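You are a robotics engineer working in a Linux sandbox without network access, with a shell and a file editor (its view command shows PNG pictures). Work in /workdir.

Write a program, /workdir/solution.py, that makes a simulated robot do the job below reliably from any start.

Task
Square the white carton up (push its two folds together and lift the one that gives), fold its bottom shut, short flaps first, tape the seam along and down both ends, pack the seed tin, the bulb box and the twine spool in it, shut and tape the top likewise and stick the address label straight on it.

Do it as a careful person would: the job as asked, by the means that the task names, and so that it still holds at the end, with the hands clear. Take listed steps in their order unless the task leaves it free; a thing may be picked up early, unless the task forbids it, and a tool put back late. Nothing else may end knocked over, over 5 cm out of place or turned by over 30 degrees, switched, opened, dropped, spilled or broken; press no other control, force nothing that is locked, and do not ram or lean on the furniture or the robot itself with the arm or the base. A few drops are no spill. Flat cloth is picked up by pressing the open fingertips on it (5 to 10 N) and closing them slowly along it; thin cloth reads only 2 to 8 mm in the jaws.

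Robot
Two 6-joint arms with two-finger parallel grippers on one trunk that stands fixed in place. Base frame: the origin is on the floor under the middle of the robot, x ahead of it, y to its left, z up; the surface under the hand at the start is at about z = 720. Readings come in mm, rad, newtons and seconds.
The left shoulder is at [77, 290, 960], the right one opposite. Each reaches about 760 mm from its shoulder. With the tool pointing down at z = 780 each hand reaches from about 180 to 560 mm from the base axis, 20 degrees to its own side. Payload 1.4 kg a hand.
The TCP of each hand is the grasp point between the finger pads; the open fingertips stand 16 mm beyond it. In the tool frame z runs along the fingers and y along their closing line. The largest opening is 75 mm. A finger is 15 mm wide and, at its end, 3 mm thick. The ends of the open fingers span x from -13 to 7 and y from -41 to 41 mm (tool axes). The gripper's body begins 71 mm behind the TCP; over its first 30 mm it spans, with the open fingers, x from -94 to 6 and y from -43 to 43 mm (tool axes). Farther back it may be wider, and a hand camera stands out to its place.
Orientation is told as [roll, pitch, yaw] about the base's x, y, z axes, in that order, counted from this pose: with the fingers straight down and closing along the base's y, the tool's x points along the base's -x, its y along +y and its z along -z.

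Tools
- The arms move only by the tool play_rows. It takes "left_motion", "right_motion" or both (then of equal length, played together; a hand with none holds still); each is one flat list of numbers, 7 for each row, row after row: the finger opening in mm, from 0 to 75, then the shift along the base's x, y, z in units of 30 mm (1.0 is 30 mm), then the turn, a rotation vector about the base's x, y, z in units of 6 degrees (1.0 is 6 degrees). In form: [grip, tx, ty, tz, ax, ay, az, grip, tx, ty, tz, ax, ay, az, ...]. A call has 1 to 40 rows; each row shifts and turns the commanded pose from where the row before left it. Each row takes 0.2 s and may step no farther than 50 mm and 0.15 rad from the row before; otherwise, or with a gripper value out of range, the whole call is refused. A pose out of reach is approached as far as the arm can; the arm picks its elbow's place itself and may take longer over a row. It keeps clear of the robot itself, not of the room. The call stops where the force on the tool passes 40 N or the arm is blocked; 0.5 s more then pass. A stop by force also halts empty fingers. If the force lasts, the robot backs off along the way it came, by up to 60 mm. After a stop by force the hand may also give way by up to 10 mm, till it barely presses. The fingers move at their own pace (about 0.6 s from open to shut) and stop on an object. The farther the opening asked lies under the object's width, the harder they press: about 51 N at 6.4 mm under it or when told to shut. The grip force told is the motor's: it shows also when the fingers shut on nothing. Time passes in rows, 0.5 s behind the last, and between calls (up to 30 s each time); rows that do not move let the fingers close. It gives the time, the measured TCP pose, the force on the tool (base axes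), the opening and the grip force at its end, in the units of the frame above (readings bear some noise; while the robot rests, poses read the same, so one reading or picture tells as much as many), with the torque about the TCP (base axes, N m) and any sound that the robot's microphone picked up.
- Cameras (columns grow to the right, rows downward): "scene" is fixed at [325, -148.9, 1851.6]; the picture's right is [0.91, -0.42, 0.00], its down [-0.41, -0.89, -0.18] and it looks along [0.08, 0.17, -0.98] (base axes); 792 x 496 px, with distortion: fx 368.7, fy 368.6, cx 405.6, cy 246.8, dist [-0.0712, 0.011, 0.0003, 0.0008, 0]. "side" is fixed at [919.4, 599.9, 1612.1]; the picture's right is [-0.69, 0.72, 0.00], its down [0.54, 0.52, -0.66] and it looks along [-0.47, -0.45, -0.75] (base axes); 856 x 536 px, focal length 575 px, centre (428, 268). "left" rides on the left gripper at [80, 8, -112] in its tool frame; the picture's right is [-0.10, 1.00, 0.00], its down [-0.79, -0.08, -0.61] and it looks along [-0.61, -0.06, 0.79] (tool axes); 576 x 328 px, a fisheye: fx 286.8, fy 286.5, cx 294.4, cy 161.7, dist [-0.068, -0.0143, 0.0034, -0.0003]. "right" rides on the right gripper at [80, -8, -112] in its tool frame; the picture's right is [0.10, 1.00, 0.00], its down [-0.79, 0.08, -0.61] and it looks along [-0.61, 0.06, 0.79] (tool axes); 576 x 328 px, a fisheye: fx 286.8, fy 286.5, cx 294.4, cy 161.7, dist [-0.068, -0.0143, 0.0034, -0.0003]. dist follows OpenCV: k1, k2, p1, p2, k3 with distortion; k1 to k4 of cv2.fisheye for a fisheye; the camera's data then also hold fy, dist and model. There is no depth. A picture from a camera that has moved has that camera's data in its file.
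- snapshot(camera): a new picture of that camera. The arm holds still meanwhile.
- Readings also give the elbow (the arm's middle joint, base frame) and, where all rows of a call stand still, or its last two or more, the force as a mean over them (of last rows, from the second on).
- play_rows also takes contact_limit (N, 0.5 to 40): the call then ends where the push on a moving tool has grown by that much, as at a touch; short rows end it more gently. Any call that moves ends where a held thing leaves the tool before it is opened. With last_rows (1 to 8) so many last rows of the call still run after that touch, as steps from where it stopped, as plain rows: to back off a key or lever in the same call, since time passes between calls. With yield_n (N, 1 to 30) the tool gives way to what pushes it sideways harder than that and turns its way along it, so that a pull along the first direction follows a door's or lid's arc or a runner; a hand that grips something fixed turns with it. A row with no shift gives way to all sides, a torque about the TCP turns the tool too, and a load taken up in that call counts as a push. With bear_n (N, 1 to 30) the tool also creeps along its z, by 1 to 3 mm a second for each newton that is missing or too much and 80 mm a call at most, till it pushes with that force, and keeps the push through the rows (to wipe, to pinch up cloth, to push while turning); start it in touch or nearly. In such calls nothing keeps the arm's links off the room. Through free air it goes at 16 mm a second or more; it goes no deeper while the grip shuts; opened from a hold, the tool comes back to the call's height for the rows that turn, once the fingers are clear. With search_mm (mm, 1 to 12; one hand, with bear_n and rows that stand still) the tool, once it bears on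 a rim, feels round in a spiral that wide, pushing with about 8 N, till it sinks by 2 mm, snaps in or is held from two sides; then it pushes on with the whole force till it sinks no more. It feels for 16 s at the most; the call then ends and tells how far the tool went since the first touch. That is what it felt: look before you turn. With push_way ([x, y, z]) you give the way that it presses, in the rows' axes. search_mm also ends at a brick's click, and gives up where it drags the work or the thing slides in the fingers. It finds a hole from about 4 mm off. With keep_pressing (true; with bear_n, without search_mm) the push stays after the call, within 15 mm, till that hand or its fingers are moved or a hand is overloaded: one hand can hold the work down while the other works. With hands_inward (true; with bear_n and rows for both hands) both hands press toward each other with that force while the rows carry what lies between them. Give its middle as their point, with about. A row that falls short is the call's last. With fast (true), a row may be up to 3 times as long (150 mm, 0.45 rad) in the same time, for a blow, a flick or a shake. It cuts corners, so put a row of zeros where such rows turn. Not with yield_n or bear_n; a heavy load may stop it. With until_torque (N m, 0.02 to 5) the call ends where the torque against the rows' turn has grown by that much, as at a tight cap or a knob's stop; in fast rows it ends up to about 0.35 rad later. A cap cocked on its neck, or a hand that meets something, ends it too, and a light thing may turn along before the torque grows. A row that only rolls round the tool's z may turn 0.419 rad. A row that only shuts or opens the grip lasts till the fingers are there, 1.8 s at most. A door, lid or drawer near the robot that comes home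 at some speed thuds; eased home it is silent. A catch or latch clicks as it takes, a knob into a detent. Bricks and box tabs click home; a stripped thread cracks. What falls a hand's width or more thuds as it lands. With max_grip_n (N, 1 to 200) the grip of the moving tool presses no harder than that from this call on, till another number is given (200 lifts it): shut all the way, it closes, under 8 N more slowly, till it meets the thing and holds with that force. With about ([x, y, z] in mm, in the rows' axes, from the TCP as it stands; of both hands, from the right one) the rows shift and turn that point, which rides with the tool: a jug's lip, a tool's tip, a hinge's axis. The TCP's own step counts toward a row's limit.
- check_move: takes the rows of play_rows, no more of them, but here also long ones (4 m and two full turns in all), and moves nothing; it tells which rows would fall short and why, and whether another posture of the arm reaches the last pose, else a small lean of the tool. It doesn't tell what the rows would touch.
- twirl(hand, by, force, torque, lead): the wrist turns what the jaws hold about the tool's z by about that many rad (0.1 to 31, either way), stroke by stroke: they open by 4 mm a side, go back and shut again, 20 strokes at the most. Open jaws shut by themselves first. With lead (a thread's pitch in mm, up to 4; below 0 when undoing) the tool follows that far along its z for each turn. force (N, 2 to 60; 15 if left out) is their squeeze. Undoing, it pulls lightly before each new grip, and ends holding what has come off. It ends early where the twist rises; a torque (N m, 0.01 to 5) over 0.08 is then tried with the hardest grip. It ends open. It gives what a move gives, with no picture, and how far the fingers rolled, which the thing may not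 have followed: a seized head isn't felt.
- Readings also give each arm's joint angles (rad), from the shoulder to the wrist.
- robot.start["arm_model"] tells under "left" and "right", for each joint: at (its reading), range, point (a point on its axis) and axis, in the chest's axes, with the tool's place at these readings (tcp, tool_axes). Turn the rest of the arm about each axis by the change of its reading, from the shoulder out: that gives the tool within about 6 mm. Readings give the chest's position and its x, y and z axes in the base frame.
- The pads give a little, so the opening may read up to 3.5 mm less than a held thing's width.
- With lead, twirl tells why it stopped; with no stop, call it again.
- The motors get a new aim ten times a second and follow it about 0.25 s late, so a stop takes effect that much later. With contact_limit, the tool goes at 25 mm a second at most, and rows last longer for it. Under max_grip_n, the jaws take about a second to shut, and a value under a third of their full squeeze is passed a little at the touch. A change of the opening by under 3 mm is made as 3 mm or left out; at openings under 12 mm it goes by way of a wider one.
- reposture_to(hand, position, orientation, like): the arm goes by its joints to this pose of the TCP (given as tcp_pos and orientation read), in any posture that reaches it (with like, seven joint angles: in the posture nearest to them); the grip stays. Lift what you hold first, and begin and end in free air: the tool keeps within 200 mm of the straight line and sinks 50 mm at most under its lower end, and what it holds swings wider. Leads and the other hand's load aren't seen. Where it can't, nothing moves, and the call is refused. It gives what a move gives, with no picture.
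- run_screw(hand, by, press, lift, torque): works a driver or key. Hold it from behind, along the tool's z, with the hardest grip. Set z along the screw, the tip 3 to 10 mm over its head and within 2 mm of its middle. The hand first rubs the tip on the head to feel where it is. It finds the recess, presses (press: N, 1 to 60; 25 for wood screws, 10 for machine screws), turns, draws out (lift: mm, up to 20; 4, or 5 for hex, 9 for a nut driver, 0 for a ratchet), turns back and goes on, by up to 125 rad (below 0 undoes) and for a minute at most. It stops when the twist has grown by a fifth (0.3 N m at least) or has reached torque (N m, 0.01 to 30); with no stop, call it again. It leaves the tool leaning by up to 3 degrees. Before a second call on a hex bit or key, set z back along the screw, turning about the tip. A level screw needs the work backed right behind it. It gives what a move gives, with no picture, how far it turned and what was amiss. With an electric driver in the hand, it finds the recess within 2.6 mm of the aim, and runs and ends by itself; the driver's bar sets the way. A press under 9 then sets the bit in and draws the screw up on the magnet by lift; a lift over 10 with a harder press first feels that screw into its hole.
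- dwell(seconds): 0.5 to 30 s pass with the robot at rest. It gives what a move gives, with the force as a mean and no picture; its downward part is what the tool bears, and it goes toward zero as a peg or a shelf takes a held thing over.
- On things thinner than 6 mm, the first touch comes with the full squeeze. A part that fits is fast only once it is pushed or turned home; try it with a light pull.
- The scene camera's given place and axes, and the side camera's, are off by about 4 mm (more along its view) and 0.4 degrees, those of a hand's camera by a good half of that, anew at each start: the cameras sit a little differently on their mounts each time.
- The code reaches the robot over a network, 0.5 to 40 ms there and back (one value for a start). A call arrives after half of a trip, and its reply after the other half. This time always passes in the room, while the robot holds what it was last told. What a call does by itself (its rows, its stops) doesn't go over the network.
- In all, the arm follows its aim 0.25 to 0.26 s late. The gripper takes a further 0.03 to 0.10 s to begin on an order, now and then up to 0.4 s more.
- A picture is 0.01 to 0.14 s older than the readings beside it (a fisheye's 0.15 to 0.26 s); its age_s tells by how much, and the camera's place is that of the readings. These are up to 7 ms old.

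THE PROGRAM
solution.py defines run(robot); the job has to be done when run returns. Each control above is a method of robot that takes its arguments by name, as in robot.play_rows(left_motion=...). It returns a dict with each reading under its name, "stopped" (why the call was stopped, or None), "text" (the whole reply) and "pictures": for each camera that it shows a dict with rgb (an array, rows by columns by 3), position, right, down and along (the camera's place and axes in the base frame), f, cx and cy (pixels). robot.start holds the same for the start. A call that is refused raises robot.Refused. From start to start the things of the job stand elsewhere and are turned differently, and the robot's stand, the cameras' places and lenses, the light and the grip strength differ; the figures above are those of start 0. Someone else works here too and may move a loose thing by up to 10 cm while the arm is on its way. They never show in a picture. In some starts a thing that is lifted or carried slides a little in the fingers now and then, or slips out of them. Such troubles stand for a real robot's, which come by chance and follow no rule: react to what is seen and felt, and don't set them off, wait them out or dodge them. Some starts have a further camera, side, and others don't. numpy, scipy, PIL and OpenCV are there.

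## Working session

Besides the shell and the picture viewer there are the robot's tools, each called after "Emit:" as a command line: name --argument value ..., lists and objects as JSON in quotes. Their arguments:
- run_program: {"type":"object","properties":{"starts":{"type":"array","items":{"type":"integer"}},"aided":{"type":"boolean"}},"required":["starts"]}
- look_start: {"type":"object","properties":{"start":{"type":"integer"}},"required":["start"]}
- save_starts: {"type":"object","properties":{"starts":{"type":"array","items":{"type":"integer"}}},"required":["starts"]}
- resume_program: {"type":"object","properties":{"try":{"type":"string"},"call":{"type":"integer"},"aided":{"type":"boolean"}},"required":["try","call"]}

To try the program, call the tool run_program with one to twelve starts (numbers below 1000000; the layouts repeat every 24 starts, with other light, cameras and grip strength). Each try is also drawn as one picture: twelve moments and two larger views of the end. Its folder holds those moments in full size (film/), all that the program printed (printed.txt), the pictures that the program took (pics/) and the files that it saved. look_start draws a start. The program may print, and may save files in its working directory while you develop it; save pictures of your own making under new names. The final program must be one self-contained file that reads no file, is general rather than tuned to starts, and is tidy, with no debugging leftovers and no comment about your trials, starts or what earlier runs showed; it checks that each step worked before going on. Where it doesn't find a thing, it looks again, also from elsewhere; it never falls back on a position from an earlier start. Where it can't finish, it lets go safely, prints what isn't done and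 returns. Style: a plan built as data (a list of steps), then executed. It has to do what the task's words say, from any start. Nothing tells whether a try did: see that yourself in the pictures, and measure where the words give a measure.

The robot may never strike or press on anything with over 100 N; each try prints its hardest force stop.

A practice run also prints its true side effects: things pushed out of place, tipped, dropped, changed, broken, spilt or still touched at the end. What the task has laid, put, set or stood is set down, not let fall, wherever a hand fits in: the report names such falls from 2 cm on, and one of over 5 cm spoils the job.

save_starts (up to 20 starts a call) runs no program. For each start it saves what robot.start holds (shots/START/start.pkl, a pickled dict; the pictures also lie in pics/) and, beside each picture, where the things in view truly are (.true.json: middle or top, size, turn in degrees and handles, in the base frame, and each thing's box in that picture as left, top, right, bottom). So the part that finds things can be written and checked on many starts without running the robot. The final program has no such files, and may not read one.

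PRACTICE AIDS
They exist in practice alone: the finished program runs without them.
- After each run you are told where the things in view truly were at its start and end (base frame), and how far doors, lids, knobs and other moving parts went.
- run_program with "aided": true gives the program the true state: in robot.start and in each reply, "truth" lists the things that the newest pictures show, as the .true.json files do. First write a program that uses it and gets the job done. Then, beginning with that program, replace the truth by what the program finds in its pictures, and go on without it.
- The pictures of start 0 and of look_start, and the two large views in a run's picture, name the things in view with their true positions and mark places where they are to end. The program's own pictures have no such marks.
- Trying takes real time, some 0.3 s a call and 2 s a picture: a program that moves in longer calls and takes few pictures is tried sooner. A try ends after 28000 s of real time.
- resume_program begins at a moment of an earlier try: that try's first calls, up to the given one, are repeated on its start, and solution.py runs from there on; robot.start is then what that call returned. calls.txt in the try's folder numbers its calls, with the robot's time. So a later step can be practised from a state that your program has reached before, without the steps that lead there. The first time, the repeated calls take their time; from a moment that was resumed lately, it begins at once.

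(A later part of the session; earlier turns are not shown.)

View /workdir/v/a.png

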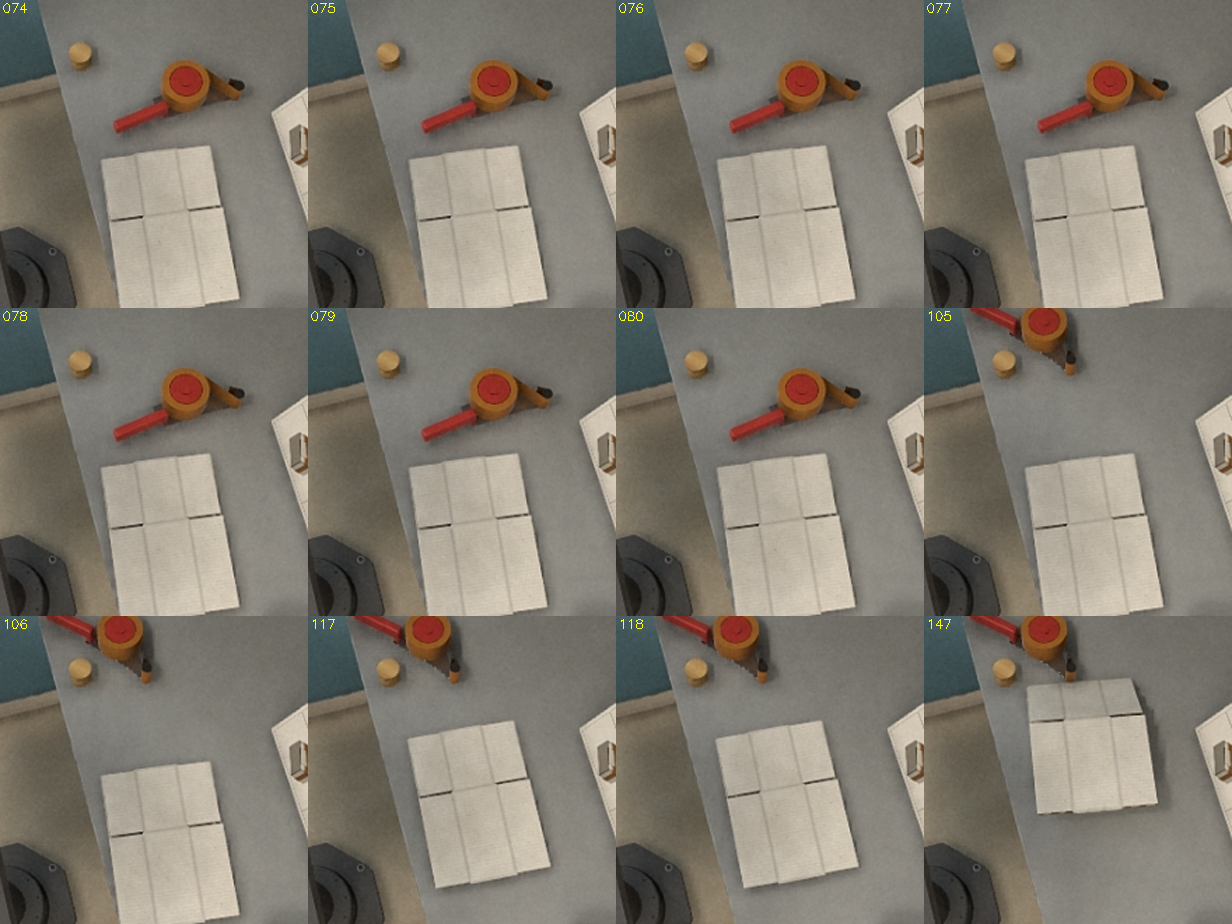

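View /workdir/v/b.png

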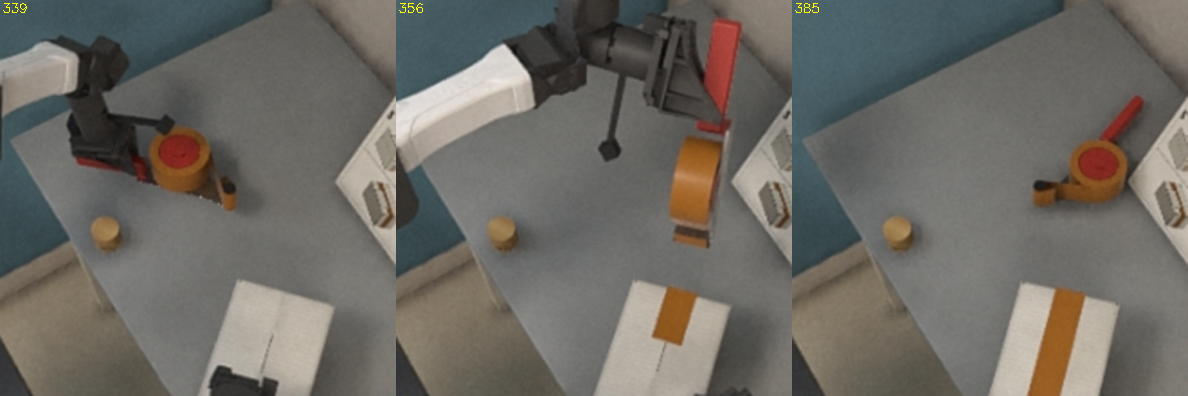

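```bash
cd /workdir && ls runs | tail -15 && wc -l dev/src/*
```

```text
run 104 (final, unaided): 10/12. 136: square_up failed (carton did not open, then drifted left, right hand cannot reach). 140: gun slipped when laying it down -> "no reach or no room".
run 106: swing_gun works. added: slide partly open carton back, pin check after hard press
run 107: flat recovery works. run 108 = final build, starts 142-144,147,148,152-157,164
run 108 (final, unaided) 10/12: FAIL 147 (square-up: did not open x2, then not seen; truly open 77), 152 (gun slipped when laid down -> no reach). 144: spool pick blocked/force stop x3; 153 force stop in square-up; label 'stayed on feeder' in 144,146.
105_start140
106_start140
107_start136
108_start142
108_start143
108_start144
108_start147
108_start148
108_start152
108_start153
108_start154
108_start155
108_start156
108_start157
108_start164
   107 dev/src/00_head.py
    64 dev/src/10_camera.py
   101 dev/src/15_shapes.py
   404 dev/src/20_arm.py
   134 dev/src/30_flat.py
   150 dev/src/35_things.py
   143 dev/src/40_carton.py
   124 dev/src/50_job.py
   878 dev/src/55_steps.py
  2105 total
```

```bash
cd /workdir/dev/src && cat 55_steps*
```

```text
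# ---------------------------------------------------------------- the steps

# Where the carton stands for folding and taping, for turning over and for packing: there both arms reach best.
FOLDING, FLIPPING, PACKING = on_table(476, 25, 44), on_table(465, 0, 90), on_table(440, -25, 40)
ELBOW_ROOM = block(np.eye(4), (300, 660), (-235, 250), (TABLE, TABLE + 60))
FLOOR = 6 - HEIGHT / 2


def pinch(carton, index, angle, along, heading, lean, up=40.0, out=0.0):
    """The fingers astride a flap."""
    return carton.flap(index, angle) @ tool((0, along, up), heading, lean) @ shift(z=-out)


def short_pinch(carton, arm, lean, out=0.0):
    """The fingers astride the short flap on the arm's own side; drawn back, they point away from the shoulder."""
    hand = pinch(carton, 1 - arm.side, 0, 8 * arm.side, -90 * arm.side, lean, 50, out)
    tilt = out / 2.4 * hand[:2, 1] @ unit(arm.base[:2] - hand[:2, 3])
    return hand @ shift(z=FINGERTIP) @ rx(tilt) @ shift(z=-FINGERTIP)


def flap_push(carton, index, angle, up, along):
    """A point on a creased flap's outer face, and the push that holds the flap at that angle."""
    flap = carton.flap(index, angle)
    moment = (250, 320)[index % 2] * np.clip((angle - carton.flaps[index]) / 29, 0, 1)
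    return carry(flap, [3, along, up]), -flap[:3, 0] * moment / up


def pin(flat, y, z):
    return flat @ tool((-65, y, z), 80, 40, -80)


def hook(flat, angle):
    """The open hand over the carton, with one finger slanting in under the fold that is lifted to an angle."""
    fold = (28 + 150 * cos(angle), -26, 150 * sin(angle) - angle / 10)
    return flat @ tool(fold, 180, np.interp(angle, [0, 7, 18, 90, 140], [17, 32, 42, 46, 60]), -90) @ shift(y=35)


def spindle(carton, arm, up, roll, apart=0.0):
    """The shut fingertips on the end wall on the arm's own side, with the carton raised and rolled between them."""
    pivot = shift(z=up) @ carton.wall(1 - arm.side) @ shift(1.5 + apart, -4 * arm.side, -25)
    askew = bearing(pivot[:, 0]) - bearing(carton.pose[:2, 3] - (60, 0)) - 90 * arm.side
    return pivot @ rz(-askew / 2) @ rx(-45 * arm.side) @ tool((0, 0, 0), 180, 71 - apart / 2, arm.side * (165 - roll))


def holding(carton, turn=48, tilt=75):
    """The shut fingertips on the top, well beside the seam."""
    return carton.seam @ tool((-55, -60, 1), turn, tilt)


def top_grasp(name, turn, tilt, lean=0.0, along=0.0):
    """The hand across the top of a thing, in the thing's frame."""
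    return rz(turn) @ shift(along, 0, SIZES[name][2] - 17) @ rx(lean) @ tool((0, 0, 0), 0, tilt)


def gun_grasp(along, tilt, turn):
    """The hand across the gun's handle, from the gun's place on the table."""
    return GUN_REST @ shift(along, HANDLE) @ rz(turn) @ ry(180 - tilt)


CARRYING, FETCHING, TAPING = gun_grasp(-206, 15, 0), gun_grasp(-206, 30, 0), gun_grasp(-186, -5, 180)
# The hand is nearly as long as the carton; its tilt and the place of its grip bring a box to the far end.
BOX_GRIPS = [(turn, tilt, 0, along) for tilt, along in ((8, -26), (12, -18), (4, -34)) for turn in (0, 180)]
SPOOL_GRIPS = [(turn, -16) for turn in range(0, 360, 15)]
HOLDS = ((48, 75), (48, 65), (40, 70), (48, 55), (32, 70), (40, 55), (24, 65))
DOWN = (0, -5.5)    # the roller's push that makes the tape stick
ROLLING = ((50, 0), (55, 30), (50, 60), (40, 90), (28, 135), (10, 184), (-27, 184))


def stuffing(name):
    """Balls that fill a thing's lower half."""
    if name == GUN:
        return moved(GUN_REST, GUN_SHAPE)
    x, y = np.array(SIZES[name][:2]) / (2.6 if name == SPOOL else 2) - 8
    return np.c_[cuboid((-x, x), (-y, y), [10]), np.full(9, 10)]


class Job(Bench):
    """The steps of the job. Each looks first, may be begun anew, and raises Failed unless it has worked."""

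    def __init__(self, robot):
        super().__init__(robot)
        self.homes = {}     # where each thing was first taken from
        self.gun_park = self.flat_goal = self.folding = self.flipping = self.packing = None
        self.weight = 1.7   # the carton's, in N
        self.failures = 0   # of the step at hand
        self.hub = None     # how the gun's hub showed when the fingers shut on it
        self.rise = 0.0     # how much higher than reckoned the gun's roller meets the carton

    def recover(self):
        """Back out of any touch, put back what is still held, and draw the arms in."""
        for arm in self.arms:
            if arm.taken is None or arm.width < 10:
                arm.unload()
            if not arm.parked:
                here, grip = arm.pose, None if arm.taken or arm.width < 0.5 else min(75, arm.width + 20)
                with suppress(Failed):
                    self.move({arm: Order(here, grip), "rows": 3})
                    self.move({arm: shift(z=70) @ here if arm.taken else shift(z=15) @ here @ shift(z=-55)}, speed=60)
        for arm in self.arms:
            if arm.taken:
                self.set_down(arm, *arm.taken)
        self.park()

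    # ---- loose things

    def close_on(self, arm, name, grasp, width, force):
        """Come down on a thing from just above it and grip it."""
        pose = self.things[name] @ grasp
        self.move({arm: pose @ shift(z=-58), "speed": 100}, {arm: pose @ shift(z=-30)}, speed=50)
        self.settle(arm, within=2)
        self.move({arm: pose}, speed=30)
        if arm.lag @ pose[:3, 2] > 9:
            raise Failed(f"a finger came down on the {name}")
        self.shut(force, arm)
        if abs(arm.width + 1 - width) > 5:
            raise Failed(f"the {name} is not in the fingers")

    def lift(self, arm, name, grasp):
        pose = self.things.pop(name)
        self.homes.setdefault(name, pose)
        arm.taken = name, pose, grasp
        arm.held = moved(inverse(grasp), stuffing(name))
        arm.load = WEIGHTS[name], carry(inverse(grasp), (-125, 42, 29) if name == GUN else (0, 0, 18))
        ways = [[shift(*aside, up) @ pose @ grasp for up in (25, 65)]
                for aside in ((0, 0), (-22, 0), (0, 22 * arm.side))]
        way = max(ways, key=lambda way: min(12, arm.ease(way, arm.width, self.around())))
        self.move(*({arm: hand} for hand in way), speed=70)

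    def pick(self, arm, name, grips):
        """Take a small thing, after a close look at it; tell by which of the grips."""
        for _ in range(4):
            pose = self.things[name]
            grip = arm.choose(grips, lambda g: [shift(z=z) @ pose @ top_grasp(name, *g) for z in (0, 65)], 75,
                              self.obstacles(name), 7)
            grasp = top_grasp(name, *grip)
            self.go({arm: Order(pose @ grasp @ shift(22, 0, -105), 75)})
            seen = find_thing(self.glance(arm)[0], name)
            if seen is None:
                self.park(arm)
                self.see(name)
                continue
            turn = wrap(difference(pose, seen)[5], 180) * (name != SPOOL)
            self.things[name] = on_table(*seen[:2, 3], bearing(pose[:, 0]) + turn)
            if norm((seen - pose)[:2, 3]) < 18 and abs(turn) < 8:
                self.close_on(arm, name, grasp, SIZES[name][1], 12)
                self.lift(arm, name, grasp)
                return grip
        raise Failed(f"the {name} could not be taken")

    def set_down(self, arm, name, pose, grasp):
        hand = pose @ grasp
        self.go({arm: shift(z=65) @ hand}, 150)
        self.move({arm: shift(z=14) @ hand}, speed=80)
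        arm.unload()
        self.move({arm: shift(z=-2) @ hand}, speed=25)
        if norm(arm.lag) > 15:      # it rests on something: stop pressing before letting go
            hand = arm.pose
            self.move({arm: hand})
        self.move({arm: Order(grip=min(75, arm.width + 28)), "rows": 4}, {arm: shift(z=65) @ hand})
        self.things[name] = pose

    def shift_thing(self, arm, name, keep_free):
        """Move a small thing to a free place within easy reach."""
        old, turns = self.things[name], range(0, 360, 45 if name == SPOOL else 180)
        grips = [(turn, tilt, lean) for lean in (0, 8, -8, 18, -18) for tilt in (0, 15, 30, 45) for turn in turns]
        grasp = top_grasp(name, *self.pick(arm, name, grips))
        places = [on_table(x, arm.side * y, yaw) for x in range(400, 500, 20) for y in range(280, 541, 20)
                  for yaw in (90, -90, 45, -135, 135, -45, 0, 180)]
        places.sort(key=lambda place: norm((place - old)[:2, 3]))
        place = arm.choose(places, lambda p: [p @ grasp], 75, self.around() + keep_free, 22)
        self.set_down(arm, name, place, grasp)
        self.park(arm)
        self.see(name)

    def packer(self, name):
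        """The arm that packs a thing, and its grips for that."""
        return (self.left, SPOOL_GRIPS) if name == SPOOL else (self.right, BOX_GRIPS)

    def make_room(self, name):
        """Move a thing that lies in the way of the work, or too far off to be taken with the hand upright."""
        pose, (arm, grips) = self.see(name), self.packer(name)
        ease = max(arm.ease([shift(z=z) @ pose @ top_grasp(name, *grip) for z in (0, 65)], 75, self.around(name, TIN))
                   for grip in grips)
        if gap(moved(pose, stuffing(name)), [ELBOW_ROOM]) < 0 or ease < (0 if name == SPOOL else 6):
            feeder = block(self.things[FEEDER], (-130, 90), (-95, 95), (0, 75))
            self.shift_thing(arm, name, [ELBOW_ROOM, self.flat_block(self.flat), feeder])

    @staticmethod
    def flat_block(flat, swing=0):
        return block(flat, (-182 - swing, 182), (-128, 128), (0, 60))

    # ---- the tape gun

    def push_gun(self, tips, blocks):
        """Take the shut left fingertips along some points, of which the first and the last are above the gun."""
        left = self.left

        def way(posture):
            return [tool(tip, bearing(tip - left.base), *posture) for tip in tips]
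        above, *push = way(left.choose(product((15, 30, 42, 54, 65), (0, 90, -90)), way, 0, blocks, 8))
        self.go({left: Order(above, 0)})
        self.move(*({left: hand} for hand in push), speed=40)
        self.park()

    def swing_gun(self):
        """Push the gun's handle round its hub, toward the shoulder."""
        pose = self.things[GUN]
        turn = np.clip(wrap(bearing(carry(pose, HUB) - self.left.base) - bearing(pose[:, 0])), -65, 65)
        way = [(0, 38, 110), (0, 38, 20), (0, 12, 20), (0.33, 12, 20), (0.67, 12, 20), (1, 12, 20), (1, 30, 110)]
        tips = [carry(pose @ shift(*HUB) @ rz(part * turn), (-240, HANDLE + np.sign(turn) * aside, up) - HUB)
                for part, aside, up in way]
        self.push_gun(tips, self.obstacles(GUN) + solids(GUN, pose)[2:])

    def grip_gun(self, grasp):
        self.go({self.left: Order(self.things[GUN] @ grasp @ shift(z=-85), 60)})
        self.close_on(self.left, GUN, grasp, 22, 200)

    def ready_gun(self, wanted=None):
        """Take the gun to its parking place, where every grasp is in reach, unless it lies well for the wanted one."""
        def ease(grasp):
            return self.left.ease([self.things[GUN] @ shift(z=up) @ grasp for up in (0, 65)], 60, self.obstacles(GUN))
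        upset = find_upset_gun(self.scene())
        if upset is not None:   # tip it back onto the side that it lay on
            self.push_gun(carry(upset, [(0, 65, 190), (0, 65, 88), (0, -35, 88), (0, -35, 150)]), self.obstacles(GUN))
        in_the_way = gap(moved(self.see(GUN), stuffing(GUN)), [ELBOW_ROOM]) < 0
        if wanted is not None and ease(wanted) > 0 and not in_the_way:
            return
        for swings in range(4):
            grasp = max((CARRYING, FETCHING, TAPING), key=lambda grasp: min(0, ease(grasp)))
            if ease(grasp) > -6 * swings - 3:
                self.grip_gun(grasp)
                self.lift(self.left, GUN, grasp)
                self.set_down(self.left, GUN, self.gun_park, grasp)
                self.park()
                self.see(GUN)
                return
            self.swing_gun()
            self.see(GUN)
        raise Failed("the tape gun is out of reach")

    def see_hub(self):
        return hub_outline(self.glance(self.left)[0], self.left.pose @ inverse(TAPING))

    def check_gun(self):
        if np.median(abs(self.see_hub() - self.hub)) > 3.6:
            raise Failed("the tape gun has slid in the fingers")

    def clear_of_feeder(self, place, height, hands):
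        """The place, swung round the robot until the carton and the right hand have room beside the feeder."""
        feeder = self.around(GUN, SPOOL, TIN, BULBS)
        corners = np.c_[cuboid((-LENGTH / 2, LENGTH / 2), (-WIDTH / 2, WIDTH / 2), [70]), np.full(9, 20)]

        def room(pose):
            ease = self.right.ease(hands(Carton(pose @ shift(z=height))), 0, feeder)
            return min(12, gap(moved(pose, corners), feeder), ease)
        return max((shift(60) @ rz(angle) @ shift(-60) @ place for angle in range(0, 19, 2)), key=room)

    def choose_places(self):
        """Where to work on the carton, and where to lay the gun so that the hand can take it either way round."""
        right = self.right
        self.flat_goal = right.choose([on_table(530, y, -90 - (y - 20) / 4) for y in range(40, 111, 10)],
                                      lambda flat: [hook(flat @ shift(22, 10), angle) for angle in (0, 7, 139)], 70,
                                      self.around(GUN, SPOOL))
        self.folding = self.clear_of_feeder(FOLDING, HEIGHT / 2, lambda carton: [holding(carton)])
        self.packing = self.clear_of_feeder(PACKING, HEIGHT / 2, lambda carton: [short_pinch(carton, right, 20)])
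        self.flipping = self.clear_of_feeder(FLIPPING, HEIGHT / 2 + FLAP,
                                             lambda carton: [spindle(carton, right, *stage) for stage in ROLLING])
        keep_free = [self.flat_block(self.flat), self.flat_block(self.flat_goal, 55),
                     block(self.flipping, (0, 255), (-100, 80), (0, 60))]
        places = [on_table(x, y, yaw) @ shift(195, -HANDLE) for y in range(420, 581, 20)
                  for x in range(380, 541, 20) for yaw in (-60, -45, -75, -30)]
        picture = self.scene()
        places = [p for p in places if carry(p, [-125, 42, 0])[1] < 540
                  and self.left.ease([p @ shift(z=z) @ g for z in (0, 65) for g in (CARRYING, TAPING)], 60, FIXED) > 8]
        places.sort(key=lambda p: not picture.shows(carry(p, outline(GUN))))
        for without in ((GUN,), (GUN, SPOOL)):
            rooms = [gap(moved(p, stuffing(GUN)), keep_free + self.around(*without)) for p in places]
            self.gun_park = places[np.argmax(np.minimum(rooms, 45))]
            if max(rooms) > 25:
                break
        if SPOOL in without:
            self.shift_thing(self.left, SPOOL, keep_free + [block(self.gun_park, (-310, 20), (-25, 120), (0, 60))])

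    def return_gun(self):
        self.ready_gun(CARRYING)
        self.grip_gun(CARRYING)
        self.lift(self.left, GUN, CARRYING)
        blocks = self.around() + (self.carton.panels() if self.carton else [])
< truncated lines 289-567 >
...65 or flaps[RIGHT] < 18:
            raise Failed("the short flaps did not stay down")

    def fold_long_flaps(self):
        """Press the right long flap down, crease the left one, and press both flat, so that they stay as a low roof."""
        finger = {self.right: (RIGHT, 5, 0, 0, 53)}
        if self.carton.flaps[LEFT] < 22:
            self.press_flaps(finger, 93, 46)
            self.roll_flap(self.right, LEFT, [(72, -90, lean, 48) for lean in (70, 62, 54, 46)], 70, 36, 90)
            self.park()
            if self.see_carton().flaps[LEFT] < 22:
                raise Failed("the left long flap took no crease")
        self.press_flaps({self.left: (LEFT, -20, -90, 0, 50), **finger}, 93, 46)

    # ---- taping

    def roller(self, along, up, pitch, push=(0, 0), speed=40.0):
        """A leg that takes the gun's roller to a place in the plane of the seam.

        The handle is ahead, raised by the pitch, or by more where the arm would not reach it.
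        """
        seam = self.carton.seam
        place, grasp = seam @ shift(along, 3, up + self.rise - 11), rz(180) @ rx(90) @ inverse(GUN_REST) @ TAPING
        hand = max((place @ ry(-pitch - more) @ grasp for more in range(0, 17, 4)),
                   key=lambda pose: min(0.15, self.left.joints_for(pose)[1]))
        return {self.left: Order(hand, push=push[0] * seam[:3, 0] + push[1] * Z), "rows": 2, "speed": speed}

    def roll_on(self, *legs):
        """Play legs that end with the roller on the carton's top, and note its height there."""
        self.move(*legs)
        self.rise = np.clip(self.rise - self.left.lag[2], -6, 14)

    def run_out(self):
        """Roll the tape on to the far end and down it, and cut it off. The roller goes round the edge out of touch."""
        at, back, self.heard = self.roller, (-5, 0), ""
        self.roll_on(at(57, 12, 45, DOWN), at(102, 12, 25, DOWN))
        if "rip" not in self.heard:
            raise Failed("no tape comes off the gun")
        for up in (-8, -15):
            self.move(at(102, 15, 25), at(123, 15, 20))
            self.move(at(123, up, 20))
            self.move(at(117, up, 20, back, 20))
            if self.left.lag[2] > -11:
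                break
        else:
            raise Failed("the roller does not get round the edge")
        self.move(at(117, -55, 20, back))
        self.move(*(at(117, -52, pitch, (-4, 0)) for pitch in (35, 48, 60)))
        self.move(at(157, -45, 60), at(157, 80, 55, speed=100))

    def first_strip(self):
        """Squeeze the roof flat between the right hand's fingers, and tape its far half down."""
        seam, at = self.carton.seam, self.roller

        def astride(angle, force, up=0.0):
            hand = seam @ tool((-80, 0, 60 * cos(angle) + 2 + up), 0, 55)
            return {self.right: Order(hand, min(75, 154 - 120 * sin(angle)), -force * Z)}
        self.go(astride(30, 0, 50))
        self.move(astride(30, 0, 15))
        self.move(*map(astride, range(40, 91, 10), (1, 3, 6, 9, 12, 15)), speed=30)
        if self.right.tip[2] > seam[2, 3] + 12:
            raise Failed("the long flaps do not shut")
        self.glimpse(dict.fromkeys(range(4), SHUT))
        self.go({self.left: at(17, 60, 45)[self.left]}, 150)
        self.move(at(17, 22, 45))
        self.check_gun()
        self.roll_on(at(17, 12, 45, DOWN, 15))
        self.run_out()
        self.move({self.right: shift(z=45) @ self.right.goal})

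    def whole_strip(self):
        """Hold the carton down beside the seam, and tape from the near end over the seam to the far end."""
        at, on = self.roller, (5, 0)
        track = block(self.carton.seam, (-180, 180), (-25, 25), (-60, 240))
        hold = self.right.choose([holding(self.carton, *way) for way in HOLDS],
                                 lambda pose: [pose, shift(z=50) @ pose], 0, [track, *self.around()])
        self.go({self.right: Order(shift(z=35) @ hold, 0)})
        self.touch(self.right, hold, 19)
        self.glimpse({})
        self.go({self.left: at(-137, 70, 70)[self.left]}, 150)
        self.check_gun()
        self.move(at(-132, -45, 75, speed=100), at(-117, -45, 75, on, 15), at(-117, -6, 75, on))
        if self.left.lag @ self.carton.seam[:3, 0] < -13:
            raise Failed("the carton slides away from the roller")
        self.move(at(-117, min(self.left.lag[2], 14) - 4, 75, on))
        self.move(at(-121, 0, 75), at(-121, 18, 70))
        self.move(at(-88, 18, 50))
        self.roll_on(at(-88, 12, 50, DOWN, 15))
        self.move(at(-47, 12, 45, DOWN))
        self.run_out()
        self.move({self.right: shift(z=50) @ hold})

    def seam_taped(self, start, share):
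        picture = self.glimpse({})
        return taped(picture, self.carton.seam, range(start, 98, 3)) > share

    def ends_taped(self):
        """Look at both end walls with the hand cameras."""
        walls = dict(zip(self.arms, map(self.carton.wall, (FAR, NEAR))))
        views = {arm: [arm.view(carry(wall, [0, 0, 25]), bearing(-wall[:, 0]) + arm.side * aside, tilt, 0, distance)
                       for aside in (30, 45, 58, 70) for tilt in (25, 35, 15) for distance in (260, 310)]
                 for arm, wall in walls.items()}
        self.go({arm: Order(arm.choose(views[arm], lambda view: [view], 75, self.obstacles(), 20), 75)
                 for arm in self.arms})
        shares = [taped(picture, wall @ ry(90), range(-40, -16, 2))
                  for picture, wall in zip(self.glance(*self.arms), walls.values())]
        self.park()
        return min(shares) > 0.9

    def tape(self):
        self.ready_gun(TAPING)
        if self.carton.flaps[LEFT] == SHUT and not self.seam_taped(45, 0.5):
            self.carton = self.carton.folded({LEFT: 46, RIGHT: 46})
        if self.carton.flaps[LEFT] == SHUT:
            self.slide_carton(self.folding, 1.5)
        self.grip_gun(TAPING)
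        self.hub = self.see_hub()
        if abs(np.median(self.hub) - 38) > 10:
            raise Failed("the fingers are not in their place on the tape gun")
        self.lift(self.left, GUN, TAPING)
        self.check_gun()
        self.left.point = (inverse(TAPING) @ GUN_REST)[:3, 3]
        if self.see_carton().flaps[LEFT] != SHUT:
            self.first_strip()
        self.whole_strip()
        self.left.point = Z * FINGERTIP
        try:
            self.set_down(self.left, GUN, self.gun_park, TAPING)
        except Failed as trouble:
            print(f"Laying the tape gun down: {trouble}.")
            self.recover()
            self.ready_gun(CARRYING)
        self.park()
        if not (self.seam_taped(-96, 0.95) and self.ends_taped()):
            raise Failed("the tape has gaps")

    # ---- turning over and packing

    def slide_carton(self, place, slack=1.0):
        """Slide the carton, whose upper end is shut, to a place."""
        for _ in range(4):
            seam = self.see_carton().seam
            goal = shift(z=seam[2, 3] - TABLE) @ place
            if close(seam, goal, 20 * slack, 6 * slack):
                return self.carton
            self.outcomes = [self.carton, self.carton._replace(pose=shift(z=-HEIGHT / 2) @ goal)]
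            self.slide(seam, goal, [(85, 40, 0), (-85, -40, 0)], 1, 40, 32, 2.35 * self.weight)
        raise Failed("the carton would not slide to its place")

    def line_up(self):
        return self.slide_carton(self.flipping)

    def turn_over(self):
        """Lift the carton between two fingertips on its ends, and roll it upright with them."""
        if self.see_carton().flaps[LEFT] != SHUT:
            return
        carton = self.line_up()

        def hands(up, roll, force=0.0, apart=0.0):
            return {arm: Order(spindle(carton, arm, up, roll, apart), 0, -force * carton.wall(1 - arm.side)[:3, 0])
                    for arm in self.arms}
        self.go(hands(60, 0, apart=55))
        self.move(hands(0, 0, apart=20), {**hands(0, 0), "speed": 30}, {**hands(0, 0, 7), "rows": 4})
        for arm in self.arms:
            arm.load = (self.weight / 2, arm.point)
        self.move(*(hands(up, roll, 7) for up, roll in ROLLING[:-1]), {**hands(*ROLLING[-1], 7), "speed": 40}, speed=65)
        for arm in self.arms:
            arm.unload()
        self.move({**hands(-27, 184), "rows": 3}, hands(10, 175, apart=45))
        self.carton = Carton(shift(z=2 - FLAP) @ carton.pose, 90, (0,) * 4 + (90,) * 4)
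        self.park()
        if taped(self.scene(), carton.seam, range(-60, 60, 3)) > 0.5:
            self.carton = carton
            raise Failed("the carton did not turn")
        self.see_carton()

    def inside(self, name):
        """Whether a thing shows on the floor of the open carton."""
        picture = self.glimpse({})
        level = self.carton.pose @ shift(z=FLOOR + SIZES[name][2])
        points = grid(level, range(-100, 101, 4), range(-70, 71, 4)).reshape(-1, 3)
        points = points[in_sight(points, picture.pose[:3, 3], self.carton.panels())]
        mask = ndimage.binary_opening(TINTS[name](*balanced(picture)), np.ones((3, 3)))
        return 16 * read_at(mask, picture.project(points), 0).sum() > 650

    def lower_into(self, arm, grasp, along, across, lean):
        """Take a thing in through the middle of the opening and set it down at one side, with the hand leaning."""
        def hand(up, share=1.0, swing=0.0):
            place = shift(along * (0.6 + 0.4 * share), across * share, FLOOR + up + 28 * abs(sin(lean)))
            pose = self.carton.pose @ place @ rx(lean * share) @ grasp
            return {arm: nudged(pose, np.r_[0, 0, 0, swing * unit(np.cross(pose[:3, 3] - arm.base, Z))])}
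        way = [hand(205, 0, 20), hand(110, 0.5, 7), hand(55)]
        self.go(way[0], 170)
        self.move(*way[1:], hand(12), speed=60)
        if arm.lag[2] < -15:
            self.move(*way[::-1], speed=60)
            raise Failed("the hand is stuck in the carton")
        arm.unload()
        self.move(hand(-2), speed=25)
        self.move({arm: Order(grip=arm.width + 13), "rows": 4})
        self.move(*way[::-1], speed=90)
        self.park(arm)

    def pack(self, name, along, across, lean):
        self.turn(self.packing)
        if not self.inside(name):
            if self.failures:
                self.make_room(name)
            self.see(name)
            arm, grips = self.packer(name)
            grip = self.pick(arm, name, grips)
            self.lower_into(arm, top_grasp(name, 0, *grip[1:]), along, across, lean)
            if not self.inside(name):
                raise Failed(f"the {name} does not show in the carton")
        self.weight += WEIGHTS[name]

    # ---- the label

    def stick_label(self):
        """Peel the label off by its free end, lay it on the top, and dab it down with the other hand."""
        left, right = self.arms
        goal = self.see_carton().seam @ shift(0, -26, 1.5)
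        label = self.see(LABEL) @ shift(z=SIZES[LABEL][2])
        pattern = face_view(self.scene(), label, 104, 66)

        def hand(frame, grip, up=0.0):
            pitch, heading, roll = grip
            return frame @ shift(-46, 0, up) @ ry(pitch) @ tool((0, 0, 0), heading, 90, roll)

        def dab(along, up, force=0.0):
            return {left: Order(goal @ tool((along, 10, up), -105, 28), 0, -force * Z), "speed": 20 if force else 100}
        grip = right.choose(product((20, 28, 36, 44), (0, 20, -20, 40, -40), (-90, 90)),
                            lambda g: [hand(label @ shift(-35), g), hand(label, g), hand(label, g, 90),
                                       hand(goal, g, 70), hand(goal @ shift(-40), g, 14)],
                            24, self.obstacles(LABEL, FEEDER), 10)
        self.go({right: Order(hand(label @ shift(-45), grip, 50), 24)})
        self.move({right: hand(label @ shift(-35), grip)})
        self.settle(right, within=2)
        self.move({right: hand(label, grip)}, speed=30)
        self.shut(20, right)
        self.move({right: hand(label, grip, 50), "speed": 30}, {right: hand(label, grip, 110)}, speed=60)
        del self.things[LABEL]
        self.go({right: hand(goal @ shift(10), grip, 100)}, 120)
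        if find_print(self.scene(), label, pattern) is not None:
            raise Failed("the label stayed on the feeder")
        self.move({right: hand(goal @ shift(11), grip, 55)}, speed=60)
        self.move({right: hand(goal @ shift(4), grip, 25)}, {right: hand(goal, grip, 4)}, speed=30)
        self.go({left: dab(38, 60)[left]})
        self.move(dab(38, 15), dab(38, 0, 4))
        self.move(dab(38, 20), dab(-3, 15), dab(-3, 0, 7))
        self.move({right: Order(hand(goal, grip, 7), 8), "rows": 3},
                  {right: hand(goal @ shift(-40), grip, 7)}, speed=20)
        self.move({right: hand(goal @ shift(-60), grip, 50)})
        self.park(right)
        self.move(dab(-3, 20), dab(-40, 15), dab(-40, 0, 5))
        self.move(dab(-40, 60))
        self.park()
        turn = find_print(self.scene(), self.see_carton().seam, pattern)
        if turn is None or abs(turn) > 8:
            raise Failed("the label does not lie straight on the carton")


def closing(end):
    return [(f"crease the short {end} flaps", Job.crease_short_flaps),
            (f"fold the short {end} flaps", Job.press_short_flaps),
            (f"tuck the short {end} flaps in", Job.tuck_short_flaps),
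            (f"fold the long {end} flaps", Job.fold_long_flaps),
            (f"tape the {end}", Job.tape)]


PLAN = [
    ("calibrate the arms", Job.calibrate_arms),
    ("find the things", Job.survey),
    ("make room beside the bulb box", Job.make_room, BULBS),
    ("make room beside the seed tin", Job.make_room, TIN),
    ("choose the working places", Job.choose_places),
    ("lay the tape gun ready", Job.ready_gun),
    ("slide the flat carton to its place", Job.place_flat),
    ("square the carton up", Job.square_up),
    ("stand it bottom up", Job.stand_up),
    *closing("bottom"),
    ("line the carton up", Job.line_up),
    ("turn it over", Job.turn_over),
    ("pack the seed tin", Job.pack, TIN, 44, 41, 16),
    ("pack the bulb box", Job.pack, BULBS, 44, -41, -16),
    ("pack the twine spool", Job.pack, SPOOL, -46, -21, -11),
    *closing("top"),
    ("put the tape gun back", Job.return_gun),
    ("stick the label on", Job.stick_label),
]


def attempt(job, what, step, *arguments, tries=6):
    """Do a step; after a failure, let go and begin it anew. Tell whether it has worked."""
    for job.failures in range(tries):
        try:
            step(job, *arguments)
            return True
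        except (Failed, job.robot.Refused) as trouble:
            print(f"Trying to {what}: {trouble}.")
            with suppress(Failed, job.robot.Refused):
                job.recover()
    return False


def run(robot):
    job = Job(robot)
    for index, step in enumerate(PLAN):
        if not attempt(job, *step):
            print("Not done:", "; ".join(what for what, *_ in PLAN[index:]))
            return
    print("The carton is packed, taped and labelled.")
```

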